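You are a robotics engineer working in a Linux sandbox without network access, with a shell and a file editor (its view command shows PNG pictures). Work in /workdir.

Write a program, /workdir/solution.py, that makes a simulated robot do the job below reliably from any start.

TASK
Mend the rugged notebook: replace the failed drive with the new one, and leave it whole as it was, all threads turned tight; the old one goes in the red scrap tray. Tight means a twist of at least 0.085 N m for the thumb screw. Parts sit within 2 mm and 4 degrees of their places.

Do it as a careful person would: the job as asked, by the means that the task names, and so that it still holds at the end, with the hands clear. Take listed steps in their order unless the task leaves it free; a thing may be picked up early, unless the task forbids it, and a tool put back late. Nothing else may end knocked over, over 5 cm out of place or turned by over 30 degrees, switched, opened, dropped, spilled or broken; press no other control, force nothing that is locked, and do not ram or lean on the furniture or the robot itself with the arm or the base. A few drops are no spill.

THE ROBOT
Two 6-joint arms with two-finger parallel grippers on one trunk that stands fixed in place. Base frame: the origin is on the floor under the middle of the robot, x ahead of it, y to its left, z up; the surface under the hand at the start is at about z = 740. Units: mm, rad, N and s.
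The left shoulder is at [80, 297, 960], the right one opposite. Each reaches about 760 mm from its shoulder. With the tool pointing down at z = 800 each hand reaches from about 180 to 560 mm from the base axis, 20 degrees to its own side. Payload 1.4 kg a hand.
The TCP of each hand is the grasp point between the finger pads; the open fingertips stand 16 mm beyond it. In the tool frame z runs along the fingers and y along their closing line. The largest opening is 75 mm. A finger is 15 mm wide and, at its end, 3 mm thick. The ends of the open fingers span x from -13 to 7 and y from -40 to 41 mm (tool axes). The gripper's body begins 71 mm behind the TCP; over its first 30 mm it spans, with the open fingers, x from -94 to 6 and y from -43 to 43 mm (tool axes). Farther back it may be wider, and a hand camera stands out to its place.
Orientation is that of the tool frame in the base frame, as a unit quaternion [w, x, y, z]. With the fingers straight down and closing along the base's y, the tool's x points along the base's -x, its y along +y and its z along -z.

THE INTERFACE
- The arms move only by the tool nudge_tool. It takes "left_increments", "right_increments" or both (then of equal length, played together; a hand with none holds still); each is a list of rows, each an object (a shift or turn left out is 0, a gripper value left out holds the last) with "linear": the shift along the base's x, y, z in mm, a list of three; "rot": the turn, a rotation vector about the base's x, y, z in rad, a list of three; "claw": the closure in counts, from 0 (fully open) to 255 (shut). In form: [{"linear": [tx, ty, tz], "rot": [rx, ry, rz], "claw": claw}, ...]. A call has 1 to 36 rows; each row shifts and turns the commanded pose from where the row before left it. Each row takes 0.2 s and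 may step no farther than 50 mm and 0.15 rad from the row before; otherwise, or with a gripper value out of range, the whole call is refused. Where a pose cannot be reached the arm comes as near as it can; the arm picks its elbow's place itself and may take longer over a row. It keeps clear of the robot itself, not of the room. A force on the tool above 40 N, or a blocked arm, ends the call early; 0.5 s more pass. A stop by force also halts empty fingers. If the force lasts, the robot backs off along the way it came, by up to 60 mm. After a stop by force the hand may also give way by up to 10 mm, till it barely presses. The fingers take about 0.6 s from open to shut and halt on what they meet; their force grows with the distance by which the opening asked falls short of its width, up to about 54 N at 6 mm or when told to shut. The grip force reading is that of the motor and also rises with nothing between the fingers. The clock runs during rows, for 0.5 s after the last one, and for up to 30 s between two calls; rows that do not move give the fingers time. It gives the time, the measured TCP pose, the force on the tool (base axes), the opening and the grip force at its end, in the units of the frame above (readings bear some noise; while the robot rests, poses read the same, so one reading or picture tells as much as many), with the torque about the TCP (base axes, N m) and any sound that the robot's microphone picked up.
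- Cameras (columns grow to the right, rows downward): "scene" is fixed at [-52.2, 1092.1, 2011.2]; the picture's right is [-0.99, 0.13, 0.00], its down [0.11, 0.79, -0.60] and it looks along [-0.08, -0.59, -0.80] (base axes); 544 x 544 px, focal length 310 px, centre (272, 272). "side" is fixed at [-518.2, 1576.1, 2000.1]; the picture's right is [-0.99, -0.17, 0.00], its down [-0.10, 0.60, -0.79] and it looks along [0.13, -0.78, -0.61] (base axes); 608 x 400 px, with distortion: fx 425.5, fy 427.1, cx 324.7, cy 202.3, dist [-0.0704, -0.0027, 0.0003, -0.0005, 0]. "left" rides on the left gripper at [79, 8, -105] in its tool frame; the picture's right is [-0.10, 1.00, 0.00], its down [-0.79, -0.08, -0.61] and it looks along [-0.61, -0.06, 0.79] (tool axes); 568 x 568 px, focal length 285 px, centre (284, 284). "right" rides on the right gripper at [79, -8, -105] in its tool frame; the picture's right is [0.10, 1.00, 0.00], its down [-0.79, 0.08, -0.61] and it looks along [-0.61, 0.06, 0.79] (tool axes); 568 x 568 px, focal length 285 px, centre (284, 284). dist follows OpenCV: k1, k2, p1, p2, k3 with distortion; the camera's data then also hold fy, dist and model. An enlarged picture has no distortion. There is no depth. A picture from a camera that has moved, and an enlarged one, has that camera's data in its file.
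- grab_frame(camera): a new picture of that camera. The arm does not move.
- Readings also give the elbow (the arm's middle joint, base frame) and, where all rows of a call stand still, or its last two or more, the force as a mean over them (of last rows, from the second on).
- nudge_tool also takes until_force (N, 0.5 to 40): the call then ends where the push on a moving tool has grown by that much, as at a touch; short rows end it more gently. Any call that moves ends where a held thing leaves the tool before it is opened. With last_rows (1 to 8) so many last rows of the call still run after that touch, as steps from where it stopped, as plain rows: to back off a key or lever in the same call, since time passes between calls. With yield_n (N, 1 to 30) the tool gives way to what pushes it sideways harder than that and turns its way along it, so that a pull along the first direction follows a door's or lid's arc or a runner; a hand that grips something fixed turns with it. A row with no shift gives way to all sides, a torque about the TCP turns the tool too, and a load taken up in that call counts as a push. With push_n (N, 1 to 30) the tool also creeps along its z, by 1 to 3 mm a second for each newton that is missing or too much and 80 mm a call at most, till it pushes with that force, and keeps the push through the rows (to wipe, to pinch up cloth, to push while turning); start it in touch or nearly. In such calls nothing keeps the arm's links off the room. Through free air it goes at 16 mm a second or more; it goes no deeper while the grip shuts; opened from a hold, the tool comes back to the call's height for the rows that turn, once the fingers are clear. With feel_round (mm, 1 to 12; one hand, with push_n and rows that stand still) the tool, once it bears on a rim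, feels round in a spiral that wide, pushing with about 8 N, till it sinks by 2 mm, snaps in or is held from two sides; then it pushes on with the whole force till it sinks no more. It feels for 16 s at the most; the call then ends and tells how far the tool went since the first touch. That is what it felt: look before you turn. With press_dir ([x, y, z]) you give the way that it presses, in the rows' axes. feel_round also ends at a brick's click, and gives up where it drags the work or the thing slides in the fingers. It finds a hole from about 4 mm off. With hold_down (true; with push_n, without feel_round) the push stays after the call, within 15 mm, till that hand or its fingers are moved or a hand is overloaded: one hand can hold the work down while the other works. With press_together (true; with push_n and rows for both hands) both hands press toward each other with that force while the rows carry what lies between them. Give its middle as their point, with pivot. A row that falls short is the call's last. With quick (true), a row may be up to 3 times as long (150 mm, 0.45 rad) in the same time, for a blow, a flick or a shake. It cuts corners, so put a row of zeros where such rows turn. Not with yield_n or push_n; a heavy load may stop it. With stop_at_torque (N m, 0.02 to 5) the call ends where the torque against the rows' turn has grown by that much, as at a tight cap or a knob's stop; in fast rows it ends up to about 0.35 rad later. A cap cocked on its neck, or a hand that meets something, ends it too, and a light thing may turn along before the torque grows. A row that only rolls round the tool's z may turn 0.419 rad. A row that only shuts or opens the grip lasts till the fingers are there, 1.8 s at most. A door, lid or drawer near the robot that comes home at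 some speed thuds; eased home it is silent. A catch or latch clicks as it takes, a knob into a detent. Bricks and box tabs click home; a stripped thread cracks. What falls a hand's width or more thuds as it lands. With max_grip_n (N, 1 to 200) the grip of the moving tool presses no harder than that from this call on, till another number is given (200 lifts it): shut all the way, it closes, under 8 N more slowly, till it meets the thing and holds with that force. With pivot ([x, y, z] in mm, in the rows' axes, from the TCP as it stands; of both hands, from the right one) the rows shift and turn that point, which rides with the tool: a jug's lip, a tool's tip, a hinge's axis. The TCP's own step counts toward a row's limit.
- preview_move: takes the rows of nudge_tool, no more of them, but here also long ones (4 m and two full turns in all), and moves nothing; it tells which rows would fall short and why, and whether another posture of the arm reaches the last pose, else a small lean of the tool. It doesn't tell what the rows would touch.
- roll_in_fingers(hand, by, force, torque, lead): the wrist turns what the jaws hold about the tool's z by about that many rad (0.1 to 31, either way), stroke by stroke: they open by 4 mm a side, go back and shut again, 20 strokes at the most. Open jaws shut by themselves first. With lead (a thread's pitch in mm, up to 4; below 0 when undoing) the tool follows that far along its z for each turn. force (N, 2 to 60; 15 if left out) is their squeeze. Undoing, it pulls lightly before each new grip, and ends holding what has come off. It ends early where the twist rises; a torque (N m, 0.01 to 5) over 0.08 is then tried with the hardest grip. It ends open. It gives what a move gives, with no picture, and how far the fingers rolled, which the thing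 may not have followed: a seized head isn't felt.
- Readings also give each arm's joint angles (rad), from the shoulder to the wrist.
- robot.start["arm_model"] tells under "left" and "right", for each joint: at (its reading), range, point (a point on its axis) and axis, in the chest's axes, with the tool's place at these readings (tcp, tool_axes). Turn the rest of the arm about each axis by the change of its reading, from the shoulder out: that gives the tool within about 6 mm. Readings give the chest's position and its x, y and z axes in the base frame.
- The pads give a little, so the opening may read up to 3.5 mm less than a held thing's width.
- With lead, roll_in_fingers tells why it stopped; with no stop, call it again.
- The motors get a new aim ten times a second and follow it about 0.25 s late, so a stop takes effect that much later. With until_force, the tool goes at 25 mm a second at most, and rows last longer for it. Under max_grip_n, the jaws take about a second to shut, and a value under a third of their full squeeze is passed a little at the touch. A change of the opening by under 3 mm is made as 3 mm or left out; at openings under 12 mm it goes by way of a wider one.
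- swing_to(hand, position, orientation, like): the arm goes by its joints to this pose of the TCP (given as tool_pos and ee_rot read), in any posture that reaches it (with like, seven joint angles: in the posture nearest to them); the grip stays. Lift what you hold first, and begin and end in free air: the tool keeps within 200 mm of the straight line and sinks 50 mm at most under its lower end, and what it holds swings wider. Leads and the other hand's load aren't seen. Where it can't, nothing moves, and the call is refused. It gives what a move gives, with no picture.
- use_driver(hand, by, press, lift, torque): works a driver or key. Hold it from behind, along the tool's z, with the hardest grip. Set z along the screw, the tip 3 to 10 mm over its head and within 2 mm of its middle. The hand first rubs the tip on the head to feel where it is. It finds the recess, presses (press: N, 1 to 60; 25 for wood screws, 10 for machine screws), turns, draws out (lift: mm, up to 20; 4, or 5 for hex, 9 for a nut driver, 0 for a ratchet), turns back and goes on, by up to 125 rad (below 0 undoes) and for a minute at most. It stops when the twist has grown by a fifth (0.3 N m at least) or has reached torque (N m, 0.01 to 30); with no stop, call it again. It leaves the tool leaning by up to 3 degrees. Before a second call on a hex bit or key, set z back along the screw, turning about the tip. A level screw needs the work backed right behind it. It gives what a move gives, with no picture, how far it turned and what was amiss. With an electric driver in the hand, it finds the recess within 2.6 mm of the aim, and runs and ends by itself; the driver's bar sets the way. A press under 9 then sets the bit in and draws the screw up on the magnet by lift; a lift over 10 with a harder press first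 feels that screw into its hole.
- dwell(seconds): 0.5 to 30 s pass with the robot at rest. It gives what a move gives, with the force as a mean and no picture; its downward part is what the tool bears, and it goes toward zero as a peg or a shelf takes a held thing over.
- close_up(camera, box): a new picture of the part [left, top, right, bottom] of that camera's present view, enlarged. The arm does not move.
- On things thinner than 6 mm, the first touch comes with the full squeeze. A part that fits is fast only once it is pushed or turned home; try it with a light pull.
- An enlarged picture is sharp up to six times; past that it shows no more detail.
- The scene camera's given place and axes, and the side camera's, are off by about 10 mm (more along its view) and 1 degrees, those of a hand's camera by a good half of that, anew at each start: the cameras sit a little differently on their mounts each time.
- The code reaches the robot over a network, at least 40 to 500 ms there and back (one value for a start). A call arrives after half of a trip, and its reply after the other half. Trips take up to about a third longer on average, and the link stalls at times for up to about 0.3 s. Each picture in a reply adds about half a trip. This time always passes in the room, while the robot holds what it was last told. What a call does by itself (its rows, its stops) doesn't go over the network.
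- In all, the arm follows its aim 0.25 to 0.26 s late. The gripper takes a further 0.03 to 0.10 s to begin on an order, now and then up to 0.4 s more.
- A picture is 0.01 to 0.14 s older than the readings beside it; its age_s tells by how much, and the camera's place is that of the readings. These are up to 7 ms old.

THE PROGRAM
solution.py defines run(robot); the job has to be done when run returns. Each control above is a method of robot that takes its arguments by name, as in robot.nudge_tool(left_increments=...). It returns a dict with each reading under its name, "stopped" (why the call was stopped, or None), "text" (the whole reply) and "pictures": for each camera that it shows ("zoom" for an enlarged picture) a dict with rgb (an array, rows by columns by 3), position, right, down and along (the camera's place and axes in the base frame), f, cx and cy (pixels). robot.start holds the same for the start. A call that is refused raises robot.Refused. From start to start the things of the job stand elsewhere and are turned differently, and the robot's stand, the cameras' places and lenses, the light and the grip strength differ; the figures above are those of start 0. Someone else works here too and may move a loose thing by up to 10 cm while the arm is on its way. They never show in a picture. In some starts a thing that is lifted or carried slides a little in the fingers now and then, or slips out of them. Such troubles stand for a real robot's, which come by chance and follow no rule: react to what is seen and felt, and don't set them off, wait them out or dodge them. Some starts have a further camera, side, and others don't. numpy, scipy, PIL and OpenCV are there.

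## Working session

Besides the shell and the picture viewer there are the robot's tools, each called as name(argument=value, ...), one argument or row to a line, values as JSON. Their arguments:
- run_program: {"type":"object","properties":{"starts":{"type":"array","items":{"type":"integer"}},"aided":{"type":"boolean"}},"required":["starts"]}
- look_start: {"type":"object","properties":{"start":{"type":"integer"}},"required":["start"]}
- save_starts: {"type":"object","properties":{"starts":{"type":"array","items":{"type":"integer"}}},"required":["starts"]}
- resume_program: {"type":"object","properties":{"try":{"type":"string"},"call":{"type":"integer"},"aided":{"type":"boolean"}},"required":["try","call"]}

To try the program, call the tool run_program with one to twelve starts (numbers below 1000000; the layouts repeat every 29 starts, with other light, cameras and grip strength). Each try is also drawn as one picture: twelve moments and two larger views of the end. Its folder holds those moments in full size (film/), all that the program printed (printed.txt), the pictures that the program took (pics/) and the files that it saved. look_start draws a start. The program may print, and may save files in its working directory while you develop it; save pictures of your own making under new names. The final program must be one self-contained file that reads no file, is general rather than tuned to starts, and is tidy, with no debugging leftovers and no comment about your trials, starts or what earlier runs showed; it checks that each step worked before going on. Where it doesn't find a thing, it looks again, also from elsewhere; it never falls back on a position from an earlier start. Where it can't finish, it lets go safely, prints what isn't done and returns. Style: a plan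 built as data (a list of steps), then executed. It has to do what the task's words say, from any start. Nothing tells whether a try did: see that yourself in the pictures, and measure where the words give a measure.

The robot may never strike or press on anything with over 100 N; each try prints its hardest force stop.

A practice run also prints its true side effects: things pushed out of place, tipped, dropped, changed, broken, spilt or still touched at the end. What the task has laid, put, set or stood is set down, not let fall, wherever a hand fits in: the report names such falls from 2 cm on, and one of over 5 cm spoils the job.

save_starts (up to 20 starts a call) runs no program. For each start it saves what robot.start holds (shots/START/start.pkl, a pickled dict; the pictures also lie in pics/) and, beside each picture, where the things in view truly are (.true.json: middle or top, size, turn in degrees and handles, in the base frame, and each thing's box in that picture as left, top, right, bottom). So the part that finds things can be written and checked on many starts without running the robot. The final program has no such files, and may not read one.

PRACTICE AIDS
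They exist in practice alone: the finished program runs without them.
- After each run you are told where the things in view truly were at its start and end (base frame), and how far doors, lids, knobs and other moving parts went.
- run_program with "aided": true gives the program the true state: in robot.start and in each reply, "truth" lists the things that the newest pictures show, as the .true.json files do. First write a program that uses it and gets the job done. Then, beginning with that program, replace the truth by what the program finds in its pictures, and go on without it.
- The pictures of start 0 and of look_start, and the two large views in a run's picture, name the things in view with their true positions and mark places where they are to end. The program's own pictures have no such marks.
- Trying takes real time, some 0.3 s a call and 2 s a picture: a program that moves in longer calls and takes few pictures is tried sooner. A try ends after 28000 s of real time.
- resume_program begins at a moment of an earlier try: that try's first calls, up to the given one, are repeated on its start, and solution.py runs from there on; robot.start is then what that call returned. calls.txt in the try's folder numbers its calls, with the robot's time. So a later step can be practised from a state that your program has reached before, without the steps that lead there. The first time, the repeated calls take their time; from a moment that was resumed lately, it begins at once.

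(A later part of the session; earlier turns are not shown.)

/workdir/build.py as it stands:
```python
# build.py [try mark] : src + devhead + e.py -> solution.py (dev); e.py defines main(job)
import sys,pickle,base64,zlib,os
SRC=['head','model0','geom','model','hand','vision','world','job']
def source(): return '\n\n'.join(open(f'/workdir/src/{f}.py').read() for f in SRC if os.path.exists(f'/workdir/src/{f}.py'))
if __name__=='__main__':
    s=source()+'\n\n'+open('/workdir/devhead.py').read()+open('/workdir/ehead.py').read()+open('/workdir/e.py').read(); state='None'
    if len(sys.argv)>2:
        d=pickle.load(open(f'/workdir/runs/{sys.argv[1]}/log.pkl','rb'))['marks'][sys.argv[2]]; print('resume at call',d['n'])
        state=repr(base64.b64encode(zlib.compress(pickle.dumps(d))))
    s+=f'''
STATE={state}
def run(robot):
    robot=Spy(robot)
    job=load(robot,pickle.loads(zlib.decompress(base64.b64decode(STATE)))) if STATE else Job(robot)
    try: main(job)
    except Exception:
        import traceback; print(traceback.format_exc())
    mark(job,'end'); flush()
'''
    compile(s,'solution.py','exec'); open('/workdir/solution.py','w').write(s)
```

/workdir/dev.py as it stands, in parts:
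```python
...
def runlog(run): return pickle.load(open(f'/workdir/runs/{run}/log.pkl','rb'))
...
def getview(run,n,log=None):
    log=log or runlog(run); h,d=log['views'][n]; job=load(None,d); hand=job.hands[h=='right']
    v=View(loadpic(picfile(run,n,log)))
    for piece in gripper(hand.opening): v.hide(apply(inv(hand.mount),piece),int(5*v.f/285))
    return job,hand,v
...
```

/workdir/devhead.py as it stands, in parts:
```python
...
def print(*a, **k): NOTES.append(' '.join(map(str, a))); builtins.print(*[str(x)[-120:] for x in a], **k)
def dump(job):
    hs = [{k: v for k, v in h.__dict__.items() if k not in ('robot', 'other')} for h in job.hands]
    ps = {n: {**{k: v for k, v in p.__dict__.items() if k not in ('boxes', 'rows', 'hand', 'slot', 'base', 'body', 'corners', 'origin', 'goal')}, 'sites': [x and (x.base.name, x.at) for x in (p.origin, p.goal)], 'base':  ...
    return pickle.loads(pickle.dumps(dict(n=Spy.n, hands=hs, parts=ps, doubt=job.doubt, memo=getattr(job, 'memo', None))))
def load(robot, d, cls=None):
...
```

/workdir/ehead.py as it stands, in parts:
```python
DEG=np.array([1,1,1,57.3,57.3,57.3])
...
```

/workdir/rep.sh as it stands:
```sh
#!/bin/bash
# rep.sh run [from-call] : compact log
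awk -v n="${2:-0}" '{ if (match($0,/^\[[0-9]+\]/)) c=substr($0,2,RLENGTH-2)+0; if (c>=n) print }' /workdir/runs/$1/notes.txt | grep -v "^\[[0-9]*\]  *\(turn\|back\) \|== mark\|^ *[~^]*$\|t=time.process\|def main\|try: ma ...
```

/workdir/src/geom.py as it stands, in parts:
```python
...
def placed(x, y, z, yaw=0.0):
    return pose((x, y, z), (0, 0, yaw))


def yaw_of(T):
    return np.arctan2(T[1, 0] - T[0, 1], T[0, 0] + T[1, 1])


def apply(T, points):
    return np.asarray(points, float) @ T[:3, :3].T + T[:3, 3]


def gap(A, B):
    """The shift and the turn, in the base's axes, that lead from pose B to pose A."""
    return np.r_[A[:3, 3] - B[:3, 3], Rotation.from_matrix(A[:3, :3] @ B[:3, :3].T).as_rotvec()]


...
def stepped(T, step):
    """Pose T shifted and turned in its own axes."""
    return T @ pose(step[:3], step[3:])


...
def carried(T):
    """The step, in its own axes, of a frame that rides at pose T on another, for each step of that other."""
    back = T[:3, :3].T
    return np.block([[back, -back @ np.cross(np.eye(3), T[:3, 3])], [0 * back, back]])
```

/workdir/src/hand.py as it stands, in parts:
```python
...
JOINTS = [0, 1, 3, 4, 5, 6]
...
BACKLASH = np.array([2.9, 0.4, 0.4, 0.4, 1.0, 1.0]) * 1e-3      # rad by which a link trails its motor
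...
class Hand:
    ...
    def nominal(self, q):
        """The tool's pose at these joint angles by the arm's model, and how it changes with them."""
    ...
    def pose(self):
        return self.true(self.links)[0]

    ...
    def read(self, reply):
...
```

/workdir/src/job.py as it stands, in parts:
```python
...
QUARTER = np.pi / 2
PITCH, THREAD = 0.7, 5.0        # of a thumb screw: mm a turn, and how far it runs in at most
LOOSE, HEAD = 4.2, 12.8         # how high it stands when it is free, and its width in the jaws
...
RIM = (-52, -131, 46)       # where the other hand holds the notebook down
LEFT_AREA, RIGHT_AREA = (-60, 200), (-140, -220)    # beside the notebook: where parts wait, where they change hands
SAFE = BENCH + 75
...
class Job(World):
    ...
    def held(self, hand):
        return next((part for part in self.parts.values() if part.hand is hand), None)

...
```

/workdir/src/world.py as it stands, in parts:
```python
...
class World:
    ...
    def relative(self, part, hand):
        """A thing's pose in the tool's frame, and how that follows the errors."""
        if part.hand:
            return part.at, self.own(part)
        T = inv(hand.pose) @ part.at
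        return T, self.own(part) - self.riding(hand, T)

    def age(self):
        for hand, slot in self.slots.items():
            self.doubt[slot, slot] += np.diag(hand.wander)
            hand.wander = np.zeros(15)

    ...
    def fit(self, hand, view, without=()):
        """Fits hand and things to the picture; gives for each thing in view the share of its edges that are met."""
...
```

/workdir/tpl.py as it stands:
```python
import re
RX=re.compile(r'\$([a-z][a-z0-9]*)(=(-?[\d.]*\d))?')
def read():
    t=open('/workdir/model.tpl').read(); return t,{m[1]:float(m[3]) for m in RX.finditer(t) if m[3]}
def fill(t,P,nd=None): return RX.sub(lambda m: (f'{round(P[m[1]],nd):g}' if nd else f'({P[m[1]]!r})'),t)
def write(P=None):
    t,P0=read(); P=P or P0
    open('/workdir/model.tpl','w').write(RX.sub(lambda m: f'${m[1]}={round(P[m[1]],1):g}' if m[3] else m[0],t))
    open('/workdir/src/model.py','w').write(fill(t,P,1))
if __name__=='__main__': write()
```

```bash
cd /workdir && sed -n '/def lower/,/def click/p' old/src4/job.py; sed -n '/def wiggle/,/def expect/p' old/src4/hand.py;  ./rep.sh 040_start1 660 150 | grep -v "look\|screwed\|without" | sed -n '1,12p'; ./rep.sh 040_start1 779 130 | grep -v "look\|screwed\|without" | sed -n '2,16p';  ./rep.sh 040_start1 1037 130 | grep -v "look\|screwed\|without\|align" | sed -n '2,40p'
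```

```text
    def lower(self, part, seat):
        """Lowers a held part into its seat."""
        hand, (entry, proud) = part.hand, ENTRY[part.name]
        self.fly(hand, self.holding(part, seat, entry + 25))
        self.see(hand, self.notebook, part)
        mark(self, "over " + part.name)
        for _ in range(6):
            hand.travel(self.holding(part, seat, entry + 4), speed=40)
            self.align(hand, part, lambda: self.holding(part, seat, entry + 3), 0.7,
                       span=np.abs(part.corners).max(), point=part.at[:3, 3])
            hand.press(self.holding(part, seat, max(entry - 4, 0)), 1, 15)
            self.look(hand)
            if self.offset(part)[1] > entry - 1.5:
                continue
            hand.press(self.holding(part, seat), 3, 15)
            self.look(hand)
            if self.offset(part)[1] < proud:
                return
        raise Trouble(f"the {part.name} doesn't go into its seat")

    def click(self, part, seat):
[663]   align 0.46 [-0.25 -0.1  -0.91 -0.12 -0.12 -0.01]
[665]   offset [-0.67  0.71  8.38  0.51  0.77  0.02] 9.58
[668]   align 0.64 [-0.72  0.06 -1.9   0.01  0.1  -0.03]
[670]   offset [-0.64  0.64  7.93  0.51  0.75  0.  ] 9.11
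[676]   align 0.13 [ 0.1   0.05 -0.01  0.08 -0.    0.02]
[678]   offset [ 0.04 -0.15  9.07  0.16  0.38 -0.  ] 9.54
[684]   align 0.28 [ 0.01  0.    0.68 -0.02 -0.12 -0.01]
[686]   offset [-0.63  0.08  6.47  0.36  0.75  0.  ] 7.46
[688]   offset [ 0.    0.61  0.17  0.16 -0.15  0.03] 0.49
[693]   offset [ 0.22  0.66  0.07  0.01 -0.03  0.07] 0.09
[693] #### done 15 fit the caddy cpu 31.01 time 1381.30 [(steel caddy, [460, 120, 771], -90, 0), (cover, [399, 489, 746], 0, 0), (drive, [460, 105, 77
[693] route inner screw left 12.80 0.45 notebook [26.   8.  37.4] -0.30
[779] #### done 16 fit the caddys screw and tighten it cpu 6.77 time 1621.90 [(steel caddy, [460, 120, 771], -90, 0), (cover, [399
[779] route cover left 11.60 0.25 notebook [26.  0. 43.] 0.00
[783]   align 0.86 [-0.37 -0.69 -1.3   0.09  0.1   0.26]
[784]   at grip [-0.9  -1.83  0.05  0.01  0.06  0.17] [-0.88 -0.19  1.79]
[786]   shut 11.20 [-0.72 -1.15  0.35  0.23  0.03  0.21]
[793]   align 0.63 [-0.81  0.18 -2.03 -0.2   0.34 -0.04]
[795]   offset [0.02 0.36 4.23 0.51 0.42 0.02] 5.73
[799]   align 0.30 [-0.33  0.03 -0.02  0.1  -0.04 -0.02]
[801]   offset [ 0.3  -0.14  5.51  0.09  0.51 -0.03] 6.25
[811]   align 0.51 [ 0.1  -0.05  1.12  0.05  0.21  0.03]
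[812]   align 0.46 [ 0.2  -0.13  1.16  0.04  0.24  0.01]
[814]   offset [-1.04  0.53  2.02  0.21  0.5   0.02] 2.98
[816]   offset [ 0.58  0.26  0.21  0.03 -0.45  0.  ] 0.75
[821]   offset [ 0.21  0.18  0.07 -0.   -0.03  0.16] 0.11
[821] #### done 17 fit the cover cpu 4.89 time 1683.50 [(cover, [461, 165, 789], -90, 0), (drive, [460, 105, 771], -90, 0), (batte
[1037] #### done 19 fit the covers right screw and tighten it cpu 9.36 time 2303.10 [(cover, [461, 165, 789], -90, 0), (drive, [46
[1037] route battery left 51.60 0.25 notebook [-72.1   0.   28. ] 0.00
[1042]    short [-2.17 -0.62 -2.18] [-0.95  0.39  1.4 ]
[1043]   at grip [-0.48 -0.22  0.29  0.12  0.05 -0.04] [ 0.78  0.03 -1.37]
[1045]   shut 51.50 [ 0.34 -0.04  0.21  0.16 -0.14 -0.04]
[1053]   offset [-0.96 -0.   17.04  0.33  1.    0.07] 18.10
[1059]   offset [-0.15  0.18 18.35  0.39  0.73  0.01] 19.40
[1063]   offset [-1.59  0.62 16.14  0.49  1.23  0.02] 17.58
[1068]   offset [-0.3   0.05 17.03  0.28  0.78  0.03] 17.91
[1073]   offset [-1.71  0.82 16.3   0.6   1.47  0.04] 18.06
[1077]   offset [-1.29  0.83 16.04  0.55  1.2   0.06] 17.59
the battery doesnt go into its seat
[1084]   offset [-0.79  0.3  15.63  0.58  1.15 -0.04] 17.22
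[1088]   offset [ 0.19 -0.14 17.98  0.42  0.86 -0.03] 19.15
[1092]   offset [-0.8   0.33 17.29  0.48  0.96 -0.01] 18.61
[1096]   offset [-0.71  0.24 17.36  0.49  0.95  0.02] 18.70
[1100]   offset [-1.35  0.6  16.11  0.54  0.99  0.  ] 17.56
[1106]   offset [-0.56  0.16 16.37 -0.03  0.97  0.04] 16.86
the battery doesnt go into its seat
[1112]   offset [-2.43  0.84 17.26  0.48  1.11 -0.12] 18.64
[1116]   offset [-0.89 -0.4  17.74  0.28  0.99 -0.1 ] 18.69
[1120]   offset [-0.44  0.17 17.17  0.36  0.88  0.07] 18.23
[1127]   offset [-0.23  0.09 16.71  0.37  0.86  0.07] 17.77
[1135]   offset [-1.46 -0.16 16.02  0.31  1.12 -0.14] 17.09
[1140]   offset [-0.62  0.97 15.25  0.61  1.19 -0.05] 16.91
the battery doesnt go into its seat
[1146]   offset [-1.19  0.1  15.49  0.52  1.31  0.03] 17.04
[1151]   offset [-1.08  0.49 15.45  0.46  1.15  0.04] 16.82
[1155]   offset [-1.38  0.79 15.73  0.54  1.34  0.07] 17.32
[1160]   offset [-0.99  0.01 15.29  0.41  1.01 -0.02] 16.49
[1162]   offset [ 0.2  -0.03  4.91  0.12  0.13  0.04] 5.19
[1163] EXTRA heard:snap
[1163]   pressed 16 [-0.9   0.28 -1.4   0.14  0.1   0.04] [ 3.12 -0.12 13.9 ] snap
[1169]   offset [-0.02  0.13  0.07  0.    0.01  0.07] 0.08
[1169] #### done 20 fit the battery cpu 12.89 time 2468.40 [(cover, [461, 165, 789], -90, 0), (drive, [460, 105, 771], -90, 0), (b
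[1170] #### done fin finish cpu 0.02 time 2473.60 [(cover, [461, 165, 789], -90, 0), (drive, [460, 105, 771], -90, 0), (battery, [
```

```bash
cd /workdir && sed -n '/^\[139\] route\|^\[139\] stroke/,/^\[190\]/p' runs/040_start20/notes.txt | grep -v "== mark" | sed "s/thumb screw/S/g; s/\.0\b//g; s/'//g; s/notebook:/nb:/; s/  */ /g" | cut -c1-190 | head -48
```

```text
[139] stroke 0.65 -1.39 0.41
[142] look nb:0.45 cover:0.60 right screw:0.85
[144] look nb:0.44 cover:0.16 block:0.77 left screw:0.51 right screw:0.60
[144] without nb:0.35 block:0.77 left screw:0.44 right screw:0.67
[144] screw [ 0.49 0.48 0.73 0.29 -0.78 -28.07] [(S, [460, -110, 756], 135, 0), (S, [561, 27, 786], -90, 0)]
[148] STOP stopped in row 3 (left hand): the held thing left the tool; the commanded pose is now the measured one
stopped in row 3 (left hand): the held thing left the tool; the commanded pose is now the measured one
[152] stroke 0.65 -1.39 0.41
[155] look nb:0.69 cover:0.90 right screw:0.82
[157] look nb:0.32 cover:0.41 block:0.74 left screw:0.57 right screw:0.33
[157] loosened nb:0.64 cover:0.78 block:0.76 left screw:0.72 right screw:0.90
[157] screw [ 0.77 -0.1 0.08 -0.34 -1.75 -28.03] [(S, [460, -110, 756], 135, 0), (S, [561, 27, 786], -88, 0)]
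[161] turn 0.28 200 12.40 0.02 [-0.7 -2.08 -1.41]
[162] back [-0.72 0.38 -0.48]
[163] turn 0.49 22 0.00 -0.01 [-8. 2.4 0.45]
the fingers have missed the right screw
[167] stroke 0.65 -1.49 0.41
[170] look nb:0.72 cover:0.91 right screw:0.58
[172] look nb:0.73 cover:0.76 block:0.87 left screw:0.77 right screw:0.86
[172] screw [ 0.05 0.17 0.11 0.15 -1.08 -28.16] [(S, [460, -110, 756], 135, 0), (S, [561, 27, 787], 18, 0)]
[177] turn 0.32 200 12.40 -0.03 [-1.02 0.7 -3.16]
[178] back [-1.53 0.88 -1.54]
[179] turn 0.54 22 12.80 -0.01 [-1.34 0.44 -1.77]
[180] back [ 0.04 0.46 -0.46]
[181] turn 0.75 22 12.60 -0.01 [-1.29 0.79 -2.11]
[182] back [ 0.62 -0.6 0.24]
[183] turn 0.96 22 12.60 -0.03 [-1.09 0.71 -1.57]
[184] back [-0.23 0.11 -0.33]
[185] turn 1.17 22 12.80 -0.09 [-0.73 0.91 -3.53]
[186] back [ 0.06 -0.59 0.48]
[187] turn 1.38 22 12.60 0.00 [-1.28 0.55 -2.16]
[188] back [-0.95 0.58 -0.4 ]
[189] turn 1.59 22 12.80 -0.07 [-0.77 0.8 -0.76]
[190] back [0.68 0.25 0.41]
```

```bash
cd /workdir && awk '{ if (match($0,/^\[[0-9]+\]/)) c=substr($0,2,RLENGTH-2)+0; if (c>=985 && c<=1075) print }' runs/040_start20/notes.txt | grep -v "== mark\|without" | sed "s/thumb screw/S/g; s/\.0\b//g; s/'//g; s/notebook:/nb:/; s/  */ /g" | cut -c1-150 | head -90
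```

```text
[985] look nb:0.95 cover:0.91 old drive:0.84 tray:0.73
[993] align 0.43 [ 0.2 0.26 0.82 -0.04 0.37 -0.01]
[996] look nb:0.94 cover:0.90 old drive:0.83 tray:0.66
[996] offset [-0.79 0.29 -0.08 0.1 0.29 -0. ] -0.03
[1001] look nb:0.90 cover:0.92 old drive:0.95 tray:0.66 right screw:0.91
[1001] offset [-0.55 0. 0.01 0. -0. 0.07] 0.01
[1001] stroke 0.72 0.51 -1.49
[1004] look nb:0.44 cover:0.31 old drive:0.62 tray:0.45 block:0.64 right screw:0.57
[1006] look nb:0.26 cover:0.16 tray:0.01 left screw:0.07 right screw:0.02
[1006] loosened nb:0.77 cover:0.86 tray:0.11 left screw:0.98 right screw:0.66
[1006] screw [ -2.56 -1.31 5.75 0.82 -1.55 -27.93] [(S, [511, 123, 773], 122, 0), (S, [561, 203, 786], 140, 0), (S, [560, 27, 791], 4, 0)]
[1010] screwed 4.78 22 12.40 0.05 [0.3 5.08 0.08]
[1011] back [-0.24 -0.16 -0.16]
[1012] screwed 4.55 22 12.60 0.02 [ 0.23 5.51 -3.14]
[1013] back [-0.35 0.29 -0.45]
[1014] screwed 4.33 22 12.40 0.02 [0.34 4.88 0.29]
[1015] back [0.79 0.43 0.27]
[1016] screwed 4.11 22 12.80 0.01 [ 0.69 3.61 -0.23]
[1017] back [ 2.19 -1.26 -0.13]
[1018] screwed 3.89 22 12.80 0.02 [ 0.51 4.3 -2.18]
[1019] back [-1.28 0.35 -0.36]
[1020] screwed 3.66 22 12.40 0.05 [ 0.26 4.75 -0.91]
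[1021] back [ 1.48 -1.31 1.14]
[1022] screwed 3.44 22 12.60 0.05 [ 0.58 4.06 -2.08]
[1023] back [-0.39 0.57 0.22]
[1024] screwed 3.22 22 12.60 0.02 [ 0.04 4.94 -1. ]
[1025] back [ 0.19 -0.36 -0.52]
[1026] screwed 2.99 22 12.60 0.04 [ 0.2 5.06 -2.34]
[1027] back [-0.16 0.43 -0.89]
[1028] screwed 2.77 22 12.80 0.02 [ 0.52 4.61 -1.25]
[1029] back [-0.28 0.86 -0.26]
[1030] screwed 2.55 22 12.40 0.03 [ 0.42 4.55 -0.09]
[1031] back [-0.37 -0.57 -0.22]
[1032] screwed 2.33 22 12.60 0.05 [ 0.41 5.29 -2.08]
[1033] back [ 0. 0.03 -0.3 ]
[1034] screwed 2.10 22 12.60 0.01 [ 0.37 3.97 -1.43]
[1035] back [-0.25 1.07 0.54]
[1036] screwed 1.88 22 12.80 0.03 [ 0.39 4.14 -1.3 ]
[1037] back [ 0.44 -0.24 0.12]
[1038] screwed 1.66 22 12.40 0.07 [ 0.38 4.87 -0.25]
[1039] back [ 1.34 -1.26 0.92]
[1040] screwed 1.43 22 12.60 0.05 [ 0.64 4.95 -4.68]
[1041] back [-0.59 0.37 -0.45]
[1042] screwed 1.21 22 12.60 0.06 [ 0.18 5.22 -2.09]
[1043] back [-0.87 0.77 -0.48]
[1044] screwed 0.99 22 12.80 -0.02 [ 0.59 4.59 -1.32]
[1045] back [ 0.89 -0.99 -1.84]
[1046] screwed 0.77 22 12.60 0.01 [ 0.56 6.08 -5.89]
[1047] back [-0.97 0.42 1.43]
[1048] screwed 0.54 22 0.00 0.00 [-7.71 6.89 -5.53]
the fingers have missed the right screw
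[1052] stroke 0.72 0.51 -1.49
[1055] look nb:0.87 cover:0.82 old drive:0.69 tray:0.19 block:0.61 right screw:0.89
[1057] look nb:0.78 cover:0.87 tray:0.06 left screw:0.88 right screw:0.46
[1057] screw [ 0.31 0.04 0.14 -0.77 -0.36 -27.98] [(S, [511, 123, 773], 122, 0), (S, [561, 203, 786], 140, 0), (S, [560, 27, 786], 27, 0)]
[1061] short [-1.9 3.11 -1.02] [ 3.4 -2.7 2.8]
[1063] screwed 0.00 22 12.80 0.08 [-0.43 3.83 -0.82]
[1064] back [-0.26 0.6 0.96]
[1065] screwed 0.00 22 12.80 0.07 [-0.22 2.01 0.56]
[1066] back [ 1.91 -0.2 0.57]
[1067] screwed 0 200 12.40 0.14 [-0.37 3.72 -1.24]
[1068] back [-0.45 0.94 -1.27]
[1069] screwed 0 200 12.20 0.16 [-0.9 3.51 -0.78]
[1070] back [ 0.81 -0.9 1.13]
[1071] screwed 0 200 12.00 0.22 [-0.68 3.93 -1.04]
[1072] back [ 0.33 -0.12 -0.8 ]
[1073] screwed 0 200 12.00 0.17 [-0.72 4.69 -1.86]
[1074] back [-1.19 0.75 0.31]
[1075] STOP stopped in row 17 (left hand): the held thing left the tool; the commanded pose is now the measured one
stopped in row 17 (left hand): the held thing left the tool; the commanded pose is now the measured one
```

```bash
cd /workdir && cat ba.py | head -70; cat show.py
```

```text
exec(open("/workdir/dev.py").read())
import tpl
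def model(t,P):
    g=dict(np=np,product=product,placed=placed); exec(tpl.fill(t,{k:float(v) for k,v in P.items()}),g)
    def boxes(names):
        if len(names)==1: return g['SHAPES'][names[0]]
        return np.vstack([g['shifted'](g['SHAPES'][n],g['SEATS'][n][:3,3] if n in g['SEATS'] else np.zeros(3)) for n in names])
    return boxes
def sets(B,o):
    scene=[(B(n),T) for n,T in o['T'].items()]
    return {n:Edges(o['v'],edge_points(B(n)),T,scene+[(B(('bench',)),T)]) for n,T in o['T'].items()}
def bundle(obs,free,rounds=(4,3,2,2,1.5,1.5),prior=2.0,P=None):
    t,P0=tpl.read(); P=dict(P or P0); groups={n for o in obs for n in o['T']}
    B=model(t,P); dB=[]
    for k in free:
        M=model(t,{**P,k:P[k]+.01}); dB.append({n:(M(n)-B(n))*100 for n in groups})
    for reach in rounds:
        B=model(t,P); keys=[(i,n) for i,o in enumerate(obs) for n in o['T']]; N=len(free)+6*len(keys); H=np.zeros((N,N)); g=np.zeros(N); tot=good=0
        for i,o in enumerate(obs):
            o['met']=[]
            for n,e in sets(B,o).items():
                if len(e.points)<5: continue
                T=o['T'][n]; m,S=e.misses(T,reach); ok=np.isfinite(m); tot+=len(m); good+=(np.abs(m[ok])<.6).sum(); o['met'].append(round(float((np.abs(m[ok])<1).sum()/len(m)),2))
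                own=e.owners.astype(int); bx=B(n); lo,hi=bx[own,0:6:2],bx[own,1:6:2]; fr=np.clip((e.points-lo)/np.maximum(hi-lo,1e-6),0,1)
                J=np.zeros((len(m),N))
                for j,d in enumerate(dB):
                    d=d[n][own]; J[:,j]=((d[:,0:6:2]*(1-fr)+d[:,1:6:2]*fr)*S[:,:3]).sum(1)
                c=len(free)+6*keys.index((i,n)); J[:,c:c+6]=S/[1,1,1,100,100,100]
                J,m=J[ok],m[ok]; w=1/(1+(m/(reach/3))**2)**2; H+=J.T*w@J; g+=J.T*w@m
        H+=np.diag(np.r_[np.full(len(free),1/prior**2),np.full(6*len(keys),.02)]); d=np.linalg.solve(H,g)
        for j,k in enumerate(free): P[k]+=d[j]
        for j,(i,n) in enumerate(keys): obs[i]['T'][n]=stepped(obs[i]['T'][n],d[len(free)+6*j:][:6]/[1,1,1,100,100,100])
        print(f'{good}/{tot}',end=' ')
    sd=np.sqrt(np.diag(inv(H))); print()
    if free: print(' '.join(f'{k}={P[k]:.1f}'+(f'({sd[j]:.1f})' if sd[j]>.25 else '') for j,k in enumerate(free)))
    return P
def picture(obs,P=None,k=1.5,cols=2):
    t,P0=tpl.read(); B=model(t,P or P0)
    ims=[overlay(None,None,o['v'],k,[(e,o['T'][n]) for n,e in sets(B,o).items()])[int(150*k):] for o in obs]
    while len(ims)%cols: ims.append(ims[0]*0)
    save(np.vstack([np.hstack(ims[i:i+cols]) for i in range(0,len(ims),cols)]))
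def colours(obs,P=None):
    t,P0=tpl.read(); B=model(t,P or P0); out={}
    for o in obs:
        v=o['v']; px=np.stack(np.meshgrid(np.arange(5,563,4.),np.arange(5,563,4.)),-1).reshape(-1,2); px=px[v.shows(px)]
        d,c=cast(v.rays(px),[(B(n),T) for n,T in o['T'].items()]+[(B(('bench',)),o['bench'])]); real=v.colours(px); ok=np.isfinite(c[:,0])&(d<330); c,real=c[ok],real[ok]
        gain=np.exp(np.median(np.log(real+1)-np.log(c),0))
        for u in np.unique(c,axis=0):
            w=(c==u).all(1)
            if w.sum()>8: out.setdefault(tuple(np.round(u).astype(int).tolist()),[]).append(np.median(real[w],0)/gain)
    for u,l in out.items(): print(u,len(l),np.round(np.median(l,0)).astype(int),end='; ')
def observe(run,n,groups,doubt=(3,3,3,.02,.02,.02),log=None):
    job,hand,v=getview(run,n,log); cam=inv(hand.mount)@inv(hand.pose); o=dict(v=v,name=(run,n),bench=cam@placed(0,0,BENCH),T={})
    for names,T in groups.items(): o['T'][names]=cam@(T if T is not None else job.parts[names[0]].pose)
    t,P=tpl.read(); B=model(t,P)
    for _ in range(2):
        for nm,e in sets(B,o).items():
            if len(e.points)>10: o['T'][nm]=stepped(o['T'][nm],e.search(o['T'][nm],np.diag(np.square(doubt))))
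        doubt=np.array(doubt)/3
    return o
# show.py run n1 n2 ... : overlays after fitting
exec(open("/workdir/dev.py").read())
run=sys.argv[1]; L=runlog(run); ims=[]
for n in map(int,sys.argv[2:]):
    job,hand,v=getview(run,abs(n),L)
    if n>0: print(n,_f(job.fit(hand,v)))
    im=overlay(job,hand,v,2,None if n>0 else [])[200:]; k=min(1,1700/1136/min(len(sys.argv)-2,3)); ims.append(cv2.resize(im,None,fx=k,fy=k,interpolation=cv2.INTER_AREA))
while len(ims)>3 and len(ims)%3: ims.append(ims[0]*0)
save(np.vstack([np.hstack(ims[i:i+3]) for i in range(0,len(ims),3)]))
```

```bash
cd /workdir && cat > /tmp/q.py <<'E'
exec(open('dev.py').read())
run=sys.argv[1]; L=runlog(run); ns=sorted(L['views'])
prev=None
for n,m in zip(ns,ns[1:]):
    if not any(int(a)<=n<=int(b) for a,b in zip(sys.argv[2::2],sys.argv[3::2])) or L['views'][n][0]!='left': continue
    a=load(None,L['views'][n][1]); b=load(None,L['views'][m][1]); H=a.left
    before=inv(a.notebook.at)@H.pose; H.error=b.left.error; after=inv(b.notebook.at)@H.pose
    print(n,'q',H.links,'play',np.sign(H.play).astype(int),'corr',gap(after,before)*DEG)
print(b.left.error*np.r_[1,1,1,[57.3]*6,1,1,1,[57.3]*3], b.notebook.at[:3,3], yaw_of(b.notebook.at))
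E
python /tmp/q.py 040_start20 5 24 57 110 140 172 995 1130 | cut -c1-150
```

```text
Traceback (most recent call last):
  File "/tmp/q.py", line 8, in <module>
    print(n,'q',H.links,'play',np.sign(H.play).astype(int),'corr',gap(after,before)*DEG)
                                                                                    ^^^
NameError: name 'DEG' is not defined
```

```bash
cd /workdir && sed -i '1a DEG=np.array([1,1,1,57.3,57.3,57.3])' /tmp/q.py && sed -i "s/'play',np.sign(H.play).astype(int),//; s/H.links,/H.links.round(2),/" /tmp/q.py && python /tmp/q.py 040_start20 5 24 57 110 140 172 995 1130 | cut -c1-150; python show.py 040_start20 1004 1006 1057
```

```text
13 q [0.3  0.39 1.36 1.35 1.59 0.3 ] corr [-486.05 -122.54 -735.65   -1.51   -4.69   -1.55]
15 q [0.38 0.83 0.97 1.25 1.64 0.37] corr [ 0.8   5.01 -5.37 -0.49 -0.24 -0.14]
17 q [ 0.38  0.8   1.18  1.11  1.4  -1.14] corr [-1.34 -0.52  2.74  0.87 -4.06  0.19]
59 q [0.25 1.19 0.6  1.36 2.02 1.38] corr [ 6.17 -4.98 -7.66 -0.52  0.7  -0.88]
61 q [ 0.12  1.13  0.67  1.29  1.16 -1.19] corr [10.57 -0.74 -0.37 -0.57  0.8   0.48]
108 q [ 0.12  1.02  0.87  1.18  1.17 -1.2 ] corr [-3.35  0.87  2.5  -0.16 -0.1   0.13]
110 q [0.25 1.11 0.71 1.31 2.03 1.38] corr [ 0.44  1.63 -1.62 -0.03  0.16 -0.11]
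142 q [0.59 1.22 0.57 1.05 2.11 0.93] corr [ 6.69 -2.38 -3.73 -0.5   0.17 -0.13]
144 q [ 0.41  1.28  0.43  1.13  1.06 -0.84] corr [ 6.32 -5.62  1.46 -0.01 -0.99  0.22]
155 q [0.6  1.17 0.66 1.02 2.13 0.93] corr [-1.4   0.36 -0.76  0.31  0.08 -0.41]
157 q [ 0.39  1.24  0.51  1.12  1.05 -0.85] corr [ 2.08 -7.66 -2.62  0.46  1.9  -0.08]
170 q [0.6  1.16 0.67 1.02 2.14 0.93] corr [-1.49  2.62  2.24  1.37 -0.15  0.01]
172 q [ 0.38  1.2   0.6   1.1   1.02 -0.98] corr [-1.72 -0.23 -0.68 -0.03  0.43  0.06]
996 q [0.53 0.99 1.14 0.49 1.78 0.31] corr [ 0.54  0.5   0.19 -0.05 -0.07  0.05]
1001 q [0.53 0.92 1.07 0.63 1.78 0.31] corr [-1.35  0.6  -0.65  0.07  0.13  0.09]
1004 q [ 0.37  1.22  0.59  1.06  0.95 -0.97] corr [ 0.87  0.06 -2.79  1.28  0.27 -0.28]
1006 q [0.61 1.26 0.51 1.11 2.21 1.03] corr [ 7.25  0.59 -6.7   0.26  0.97 -0.31]
1055 q [ 0.37  1.16  0.69  1.01  0.93 -0.95] corr [-1.06 -5.17  3.63 -1.15  0.7   0.17]
1057 q [0.62 1.19 0.63 1.07 2.22 1.04] corr [-1.68  3.38 -0.67  0.46  0.57 -0.02]
1082 q [ 0.38  1.21  0.57  1.11  1.02 -0.98] corr [ 0.95  0.03 -1.64 -0.04  0.2  -0.04]
1084 q [0.6  1.16 0.67 1.02 2.13 0.93] corr [-0.83 -0.81  1.63  0.18 -0.04  0.08]
1101 q [ 0.38  1.21  0.58  1.11  1.01 -0.98] corr [-0.2   0.12 -1.29  0.01  0.22 -0.11]
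1103 q [0.59 1.15 0.69 1.   2.12 0.94] corr [ 0.23 -0.16  1.55  0.05 -0.08  0.12]
1122 q [ 0.38  1.2   0.57  1.11  1.02 -0.98] corr [-0.29 -0.76 -1.32 -0.14  0.11 -0.16]
[ 4.82 -1.9   6.54  2.54  0.27  3.67 -7.92 -0.42  0.04 -2.34  3.34 -6.34  0.16 -0.52  1.85] [489.75  96.81 739.87] -0.038321185551611466
1004 notebook:0.33 cover:0.29 old drive:0.60 tray:0.44 block:0.69 right screw:0.57
1006 notebook:0.26 cover:0.16 tray:0.01 left screw:0.07 right screw:0.02
1057 notebook:0.78 cover:0.87 tray:0.06 left screw:0.88 right screw:0.46
```

View /tmp/a.png

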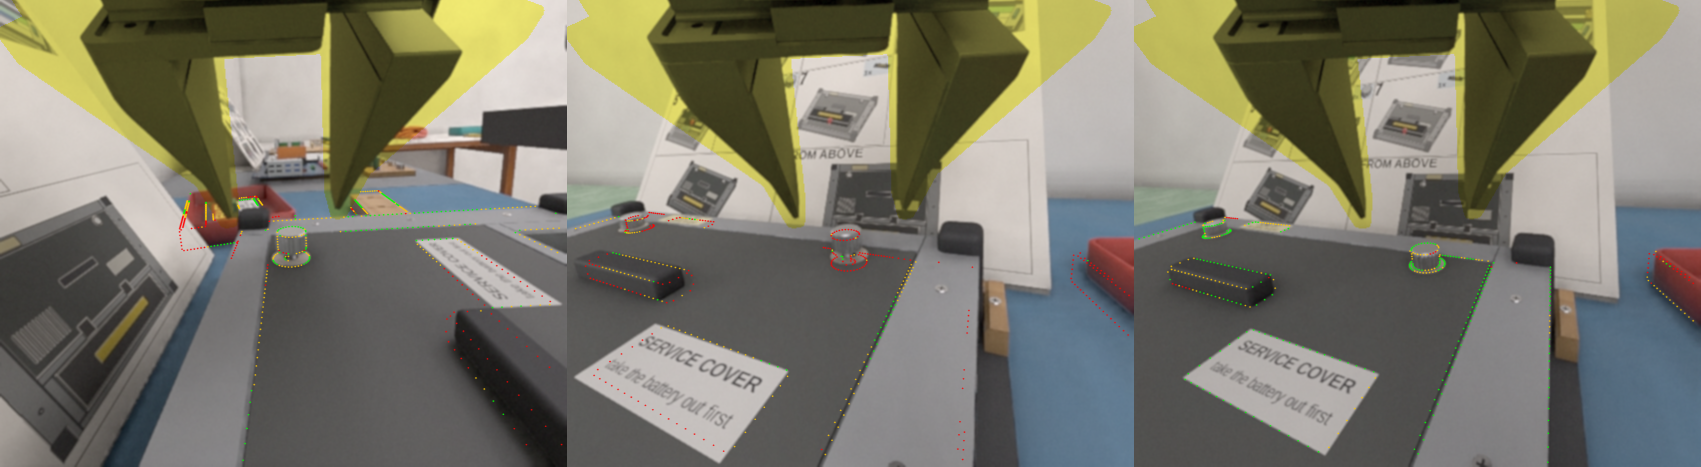

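```bash
cd /workdir && cat > meas.py <<'E'
# meas.py run.. : camera poses in the notebook's frame from each good left-hand picture -> /workdir/meas/RUN.pkl
exec(open('dev.py').read())
os.makedirs('meas',exist_ok=True)
for run in sys.argv[1:]:
    L=runlog(run); ns=sorted(L['views']); out=[]; calls={l[0]:l for l in L['log']}
    for n,m in zip(ns,ns[1:]):
        if L['views'][n][0]!='left' or L['views'][n][1]['parts']['notebook']['base'] is None: continue
        job,H,v=getview(run,n,L); b=load(None,L['views'][m][1])
        H.error=b.left.error; D=b.notebook.at@inv(job.notebook.at)
        for p in job.parts.values():
            if p is job.notebook or p.base is job.notebook: p.at=D@p.at
        job.age(); job.doubt[9:15,9:15]+=np.diag(np.r_[[3]*3,[.02]*3])**2
        try: met=job.fit(H,v,[p for p in job.parts.values() if p is not job.notebook and p.base is not job.notebook])
        except Exception: continue
        if met.get(job.notebook,0)<.55: continue
        T,f=job.relative(job.notebook,H); C=carried(inv(T))@f; C=C@job.doubt@C.T
        r=[l[3] for k,l in calls.items() if k<n and 'left_joint angles' in l[3]][-1]
        out.append(dict(n=n,T=inv(T),C=C,motors=H.motors,play=H.play,raw=np.array(r['left_joint angles']),held=job.held(H) and job.held(H).name,opening=H.opening,force=H.force))
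    pickle.dump(dict(obs=out,hand=L['views'][ns[-1]][1]),open(f'meas/{run}.pkl','wb')); print(run,len(out))
E
(OMP_NUM_THREADS=1 python meas.py 040_start20 040_start4 034_start5 039_start11 & OMP_NUM_THREADS=1 python meas.py 040_start1 040_start13 034_start0 034_start9; wait)
```

```text
040_start20 178
040_start4 26
034_start5 71
039_start11 10
040_start1 209
040_start13 59
034_start0 52
034_start9 64
```

```bash
cd /workdir && cat > kfit.py <<'E'
exec(open('dev.py').read())
DEG=np.array([1,1,1,57.3,57.3,57.3])
def data(run):
    d=pickle.load(open(f'meas/{run}.pkl','rb')); job=load(None,d['hand']); H=job.left
    from lay import LAY
    s=int(run.split('start')[1]); c=LAY[s]['rugged notebook']['centre'] if 'rugged notebook' in LAY[s] else (385,215)
    obs=[]; 
    for o in d['obs']:
        if obs and np.abs(o['motors']-obs[-1]['motors']).max()<.03: continue
        obs.append(o)
    return H,placed(c[0],c[1],740),obs
def torque(H,q):
    # lever of a unit mass at the elbow, the wrist and the hand about each joint
    T,axes,points=np.eye(4),[],[]; F=[]
    for k,a in enumerate(q-H.zero):
        axes.append(T[:3,:3]@H.axes[k]); points.append(apply(T,H.points[k])); j=pose(turn=H.axes[k]*a); j[:3,3]=H.points[k]-j[:3,:3]@H.points[k]; T=T@j
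    hand=apply(T@H.home,(-30,0,-90)); g=np.array([0,0,-1.])
    return np.array([[np.cross(p-points[k],g)@axes[k] for k in range(6)] for p in (points[2],points[3],hand)])/300
def fitrun(run,terms,show=False):
    H,N,obs=data(run); feats=[]
    for o in obs:
        q=o['motors']; tq=torque(H,q); F=[np.eye(6)]
        if 'play' in terms: F.append(np.diag(o['play']/BACKLASH)*.2)
        if 'sag' in terms: F.append(np.diag(tq[2])[:,1:])
        if 'gain' in terms: F.append(np.diag(q-[.3,.9,1,1,1.57,0]))
        if 'sin' in terms: F+= [np.diag(np.sin(2*q))*.5,np.diag(np.cos(2*q))*.5]
        feats.append(np.hstack(F))
    k=feats[0].shape[1]; W=[np.linalg.cholesky(inv(o['C']+np.diag([.3,.3,.3,.002,.002,.002])**2)).T for o in obs]
    def raw(x): return np.array([gap(inv(stepped(N,x[:6]))@stepped(H.nominal(o['motors']+('play' not in terms)*o['play']+F@x[12:])[0],x[6:12]),o['T']) for o,F in zip(obs,feats)])
    def res(x):
        r=raw(x); return np.r_[np.concatenate([w@np.kron(np.eye(2),o['T'][:3,:3].T)@e for w,e,o in zip(W,r,obs)]),x[:6]/[5,5,3,.005,.005,.01],x[6:12]/[4,4,4,.04,.04,.04],x[12:]/.06]
    f=least_squares(res,np.zeros(12+k),loss='soft_l1',f_scale=2,x_scale=np.r_[[1]*3,[.003]*3,[1]*3,[.003]*(3+k)],max_nfev=12); r=raw(f.x)
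    print(run[:11].ljust(11),terms,len(obs),'rms',np.sqrt((r**2).mean(0))*DEG,'cost',round(f.cost))
    if show: print('    nb',f.x[:6]*DEG,'tool',f.x[6:12]*DEG,'\n    q',f.x[12:18]*57.3,'rest',f.x[18:]*57.3)
    return f,r,obs
if __name__=='__main__':
  for run in sys.argv[2:]:
    for terms in sys.argv[1].split(','): fitrun(run,terms.split('+'),True)
E
(OMP_NUM_THREADS=1 python kfit.py none,play+sag,play+gain,play+sag+gain+sin 040_start20 > /tmp/k1 & OMP_NUM_THREADS=1 python kfit.py none,play+sag,play+gain,play+sag+gain+sin 040_start1 >/tmp/k2; wait); cat /tmp/k1 /tmp/k2
```

```text
040_start20 ['none'] 116 rms [3.42 1.41 2.24 0.29 0.41 0.32] cost 2043
    nb [ 10.97  -3.28 -30.48   0.27   0.66   0.01] tool [ 0.72  1.11 -2.36 -0.14 -0.47  0.28] 
    q [ 0.26  2.23  3.37 -9.69 -0.85 -1.3 ] rest []
040_start20 ['play', 'sag'] 116 rms [2.74 1.6  2.22 0.29 0.33 0.33] cost 1898
    nb [  8.39  -2.57 -18.25   0.36   0.47  -0.02] tool [ 1.    1.33 -1.35 -0.17 -0.49  0.24] 
    q [ 0.39 -2.54  5.47 -8.61 -0.66 -1.3 ] rest [ 0.68  0.2   0.26  0.1   0.22  0.    1.7  -1.48  0.04  1.89 -5.07]
040_start20 ['play', 'gain'] 116 rms [1.52 2.03 1.78 0.43 0.5  0.43] cost 1475
    nb [ 0.59  0.74  1.1   0.36  0.24 -0.08] tool [ 1.14  1.05 -0.59 -0.11 -0.38  0.28] 
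    q [ 0.38 -4.45  7.66 -7.97 -0.53 -1.24] rest [ 0.75  0.13  0.15  0.14  0.33 -0.14  1.08  2.22 -0.96 -0.9   0.15  0.02]
040_start20 ['play', 'sag', 'gain', 'sin'] 116 rms [1.34 1.87 2.31 0.41 0.42 0.41] cost 1228
    nb [ 1.51  0.88  4.91  0.29  0.3  -0.1 ] tool [ 1.37  1.37 -0.57 -0.04 -0.48  0.76] 
    q [ 0.27  0.22  3.93 -6.48 -0.52 -0.82] rest [ 0.76  0.15  0.17  0.19  0.36  0.05 -1.96  2.12 -2.72  0.84  0.02  1.61  2.28 -0.04 -1.63 -0.84 -0.06 -0.58 -3.4   1.53 -0.41 -1.31  0.34  0.48 -0.58 -0.23  0.14  0.2  -0.25]
040_start1  ['none'] 105 rms [0.52 0.47 0.76 0.18 0.2  0.13] cost 218
    nb [-9.89  1.42 -9.38 -0.03  1.34  0.09] tool [ 0.91  0.35 -1.08 -0.08 -0.22  0.11] 
    q [-0.08  1.28  0.48  0.56  0.41 -0.45] rest []
040_start1  ['play', 'sag'] 105 rms [0.52 0.44 0.75 0.16 0.19 0.12] cost 200
    nb [-10.01   1.52  -8.31  -0.04   1.23   0.09] tool [ 0.99  0.35 -0.5  -0.05 -0.22  0.11] 
    q [-0.06  0.66  0.5   0.61  0.45 -0.45] rest [0.82 0.13 0.07 0.17 0.14 0.18 0.21 0.17 0.08 0.74 0.92]
040_start1  ['play', 'gain'] 105 rms [0.51 0.45 0.74 0.16 0.18 0.12] cost 197
    nb [-10.17   1.55  -6.78  -0.07   1.17   0.09] tool [ 0.88  0.34 -1.71 -0.05 -0.16  0.12] 
    q [-0.07  0.81  0.87  0.5   0.43 -0.45] rest [ 0.82  0.14  0.06  0.15  0.14  0.14  0.03  0.1  -0.1   0.02  0.19 -0.03]
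040_start1  ['play', 'sag', 'gain', 'sin'] 105 rms [0.47 0.43 0.66 0.15 0.17 0.11] cost 172
    nb [-9.71  1.65 -9.59 -0.08  1.09  0.07] tool [ 1.31  0.38 -0.97 -0.04 -0.06  0.12] 
    q [-0.07  2.03  0.38 -0.06  0.55 -0.48] rest [ 0.82  0.12  0.03  0.13  0.14  0.2  -0.58  1.19 -0.61  0.89 -0.    0.14  2.49 -0.36  0.36 -0.3   0.02 -0.14  0.07 -0.44  0.37 -0.92 -0.27  0.07  2.36  0.29  0.15  0.23  0.01]
```

```bash
cd /workdir && cat > /tmp/q.py <<'E'
exec(open('kfit.py').read().split("if __name__")[0])
for run in ('040_start20','040_start1'):
    H,N,obs=data(run); L=runlog(run); r=L['log'][0][3]; print(r.get('chest position'),r.get('chest axes'))
    d=np.array([o['motors']-o['raw'][JOINTS] for o in obs]); print('adj mrad',d.mean(0)*1e3,d.std(0)*1e3,'j3',np.abs([o['raw'][2] for o in obs]).max(), 'mount',gap(H.mount,inv(H.read_pose)@H.read_pose)*DEG)
f,r,obs=fitrun('040_start20',['none'])
for o,e in list(zip(obs,r))[::2]: print(o['n'],o['motors'].round(2),(e*DEG).round(1),o['held'] or '')
E
python /tmp/q.py | sed 's/  */ /g' | cut -c1-130;  grep calibrate runs/040_start*/notes.txt | cut -c1-120
```

```text
[-0.1, 0.0, 959.9] [[1.0, 0.0, 0.0], [0.0, 1.0, 0.0], [0.0, 0.0, 1.0]]
adj mrad [-0.02 -0.03 -0.18 -0.19 0. -0. ] [0.57 0.54 0.43 0.53 0.2 0.08] j3 0.0 mount [ 77.28 7.48 -101.29 -28.31 -31.39 91.77]
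[0.1, -0.1, 959.9] [[1.0, 0.0, 0.0], [0.0, 1.0, 0.0], [0.0, 0.0, 1.0]]
adj mrad [-0.07 -0.3 0.17 0.33 0.04 0.02] [0.57 0.55 0.43 0.43 0.24 0.08] j3 0.0 mount [ 71.85 4.2 -98.9 -28.36 -31.49 92.1 ]
040_start20 ['none'] 116 rms [3.42 1.41 2.24 0.29 0.41 0.32] cost 2043
15 [0.39 0.84 0.97 1.25 1.64 0.37] [ 7. -0.1 -1. -0. 0.2 -0.2] 
27 [-0.16 0.49 1.23 1.47 1.57 -0.09] [13.1 2.1 -3.6 -0.1 0.3 -0.3] 
31 [ 0.47 0.65 1.57 0.9 1.36 -1.06] [ 2.6 1.5 0.1 0.1 0.6 -0.3] 
48 [-0.05 0.53 1.83 0.65 1.57 -0.02] [ 1.3 -0.7 -0.4 0.1 0.1 -0.2] battery
56 [-0.04 0.53 1.8 0.66 1.57 -0.02] [ 1.5 0.2 -1.1 -0.3 0.6 -0.2] 
61 [ 0.11 1.13 0.67 1.29 1.16 -1.19] [-0.5 2.1 2.3 0.2 -0.2 0.1] 
110 [0.26 1.12 0.71 1.31 2.03 1.38] [-1.3 1.3 1.6 0.2 -0.3 0.3] 
114 [0.23 0.78 1.41 0.51 1.76 0.34] [ 2. 0.2 -2.1 -0. 0.5 0.2] 
124 [0.82 1.1 0.89 0.73 1.76 0.33] [ 1.2 -0.2 -1.5 0.4 0.3 0.2] left screw
129 [0.8 1.1 1. 0.59 1.75 0.31] [ 0.1 1. -2.6 0.3 0.1 0.1] left screw
134 [0.81 1.14 0.94 0.63 1.75 0.33] [ 1.7 1.3 -2.6 0.7 0.2 0.1] left screw
142 [0.59 1.22 0.57 1.05 2.11 0.93] [-2.5 0.8 3.7 -0.1 -0.5 0.5] 
155 [0.59 1.17 0.66 1.02 2.13 0.93] [-1.1 0.4 2.5 -0.1 -0.5 0.5] 
170 [0.59 1.16 0.66 1.02 2.14 0.93] [-1. -0.2 2.7 -0.1 -0.5 0.4] 
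232 [0.6 1.17 0.64 1.03 2.12 0.93] [-1.7 -0.2 2.3 -0. -0.4 0.3] 
236 [0.54 0.91 1.2 0.49 1.8 0.31] [ 2.6 -1.4 -2.1 -0.2 0.2 -0. ] 
241 [0.54 0.97 1.2 0.4 1.81 0.3 ] [ 0.9 -0.6 -1.8 -0.1 0.1 0.1] 
260 [0.86 1.15 0.94 0.5 1.79 0.3 ] [-0.5 1.3 -1.8 0.1 -0.2 0.1] right screw
276 [-0.17 0.46 1.26 1.46 1.58 -0.09] [11.3 1.3 -3. 0. 0.1 -0.3] 
280 [ 0.38 0.99 0.8 1.34 1.35 -1.14] [ 2.2 -0.4 1. -0.1 0. 0. ] 
286 [ 0.39 1.04 0.94 1.15 1.36 -1.14] [ 0.5 -0.2 -0.6 -0.1 0.1 0. ] cover
292 [-0.35 0.67 1.73 0.6 1.51 -0.31] [-0. -1.6 0.2 -0.1 0.7 -0.4] cover
301 [0.36 1.05 0.89 1.27 1.82 1.53] [-1.2 0.3 -0.9 0.1 -0.6 -0.2] 
343 [0.36 1.05 0.87 1.28 1.83 1.52] [-1.5 0.3 -0.6 -0. -0.6 -0.1] 
349 [ 0.36 0.68 1.86 -0.02 1.58 0.03] [-3.8 1.5 2. -0.2 0.3 -0.3] 
388 [-0.25 0.53 1.14 1.37 1.59 0.05] [10.6 1.4 -2.2 0.2 -0.1 0. ] 
399 [0.58 1.05 1.01 0.78 1.82 0.58] [ 0.3 -0.3 -1.3 -0.1 0. -0.1] caddy
441 [0.96 0.88 1.23 0.89 1.84 0.89] [ 2.6 2.8 -1.8 0.3 0.4 -0.3] old drive
450 [0.95 0.88 1.21 0.9 1.84 0.88] [ 2.7 2.8 -2.3 -0.2 -0.3 -0.5] 
499 [ 0.94 0.52 1.15 1.36 1.57 -0.03] [ 8.6 -0.5 -1.9 -0.4 -0.1 -0.7] 
515 [0.51 1.06 0.94 0.93 1.75 0.51] [-0. 0.3 -0.4 -0.1 0.1 -0.1] new drive
551 [0.5 1.07 0.95 0.92 1.75 0.52] [-0.7 0.2 -0.7 -0.1 0.1 -0.2] new drive
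580 [0.59 1.02 1.03 0.78 1.83 0.57] [ 1.1 -0.3 -1.9 -0.1 0.2 -0.2] caddy
616 [0.59 0.96 0.98 0.88 1.83 0.57] [ 2.2 -1.7 -1.7 -0.1 -0.2 -0. ] 
647 [0.36 0.67 1.85 0. 1.58 0.03] [-3.7 2. 1.2 -0.1 0.5 -0.2] inner screw
655 [ 0.37 1.04 0.9 1.27 1.35 -1.47] [ 0.6 0.1 -0.3 -0.1 0.1 -0.2] 
697 [0.37 1.04 0.9 1.27 1.83 1.52] [-1.3 -0.3 -1.3 0.3 -0.6 -0.3] 
701 [-0.35 0.58 1.72 0.7 1.51 -0.3 ] [ 2.7 -0.4 -1.6 -0.4 0.8 -0.4] 
708 [-0.34 0.73 1.74 0.53 1.51 -0.3 ] [ 0.3 -2.3 -0. -0.2 0.8 -0.6] cover
713 [ 0.39 1.04 0.89 1.2 1.36 -1.15] [ 1.3 3.2 1.1 0.5 -0.2 -0.6] cover
750 [ 0.38 1.04 0.9 1.2 1.35 -1.14] [ 1.5 2.7 1.2 0.5 -0.2 -0.7] cover
786 [ 0.39 1.04 0.88 1.21 1.35 -1.14] [ 1.4 2. 1.4 0.5 -0.3 -0.7] cover
831 [ 0.39 1.04 0.9 1.2 1.35 -1.14] [ 1. -1. -0.4 -0.2 0.2 0. ] cover
862 [0.82 1.04 0.9 0.77 1.75 0.32] [ 2.3 -1.9 -1.5 0.1 0.2 -0.1] 
867 [0.81 1.13 0.96 0.61 1.74 0.32] [ 1.2 0.7 -2.3 0.5 0.1 -0. ] 
874 [0.24 0.83 1.35 0.53 1.76 0.34] [ 1.4 -0.7 -2.3 0. 0.5 0.1] left screw
891 [0.22 0.76 1.33 0.61 1.75 0.32] [ 4.1 -0.8 -2.8 -0.2 0.2 0. ] 
896 [0.25 1.15 0.61 1.38 2.02 1.36] [-1.8 1.2 2.6 0.3 -0.5 -0. ] 
936 [0.23 1.17 0.58 1.43 1.93 1.47] [-2.8 1.2 4. -0.1 -0.1 0.4] 
948 [0.18 1.19 0.52 1.47 1.83 1.43] [-3.1 1.9 3.8 0.5 -0.4 0.2] 
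961 [ 0.2 1.16 0.6 1.41 1.35 -1.36] [-1.7 2.2 3.2 -0. -0.4 0.1] 
976 [0.53 0.93 1.15 0.55 1.8 0.32] [ 2.6 -1. -2.2 -0. 0.3 -0. ] right screw
983 [0.55 1. 1.11 0.5 1.8 0.32] [ 0.3 -0.2 -3.4 -0.2 0.5 -0.2] right screw
1001 [0.53 0.92 1.07 0.63 1.78 0.31] [ 3.1 -2.6 -2.2 -0.1 0.2 -0.2] 
1006 [0.61 1.26 0.51 1.11 2.21 1.04] [-3.9 0.7 4.3 -0.2 -0.7 0.3] 
1057 [0.62 1.19 0.63 1.07 2.22 1.05] [-2.3 -0.1 2.4 -0.1 -0.5 0.2] 
1084 [0.6 1.16 0.67 1.02 2.13 0.94] [-1.8 -0.1 2.1 -0.1 -0.4 0.1] 
1103 [0.6 1.15 0.69 1. 2.12 0.94] [-1.7 -0.2 1.9 -0.1 -0.2 0.1] 
runs/040_start1/notes.txt:[5] calibrate 1.97 [-7.55 -3.76  6.87  0.04 -0.07  0.17]
runs/040_start1/notes.txt:[10] calibrate 2.89 [-3.28 -0.31  9.78  0.    0.05 -0.57]
runs/040_start13/notes.txt:[5] calibrate 1.46 [ 2.6  -4.26  7.71  0.01  0.14  0.26]
runs/040_start13/notes.txt:[10] calibrate 2.75 [ 2.29 -9.24 -4.22 -0.22 -0.01  0.28]
runs/040_start20/notes.txt:[5] calibrate 0.90 [-2.24 -0.53  4.43  0.03  0.01  0.06]
runs/040_start20/notes.txt:[10] calibrate 1.21 [8.72 1.64 0.03 0.07 0.17 0.03]
runs/040_start4/notes.txt:[5] calibrate 4.20 [-9.78 -4.37  9.94 -0.03 -0.07  0.47]
runs/040_start4/notes.txt:[10] calibrate 3.18 [-9.53 -0.06  9.18 -0.09 -0.08 -0.12]
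```

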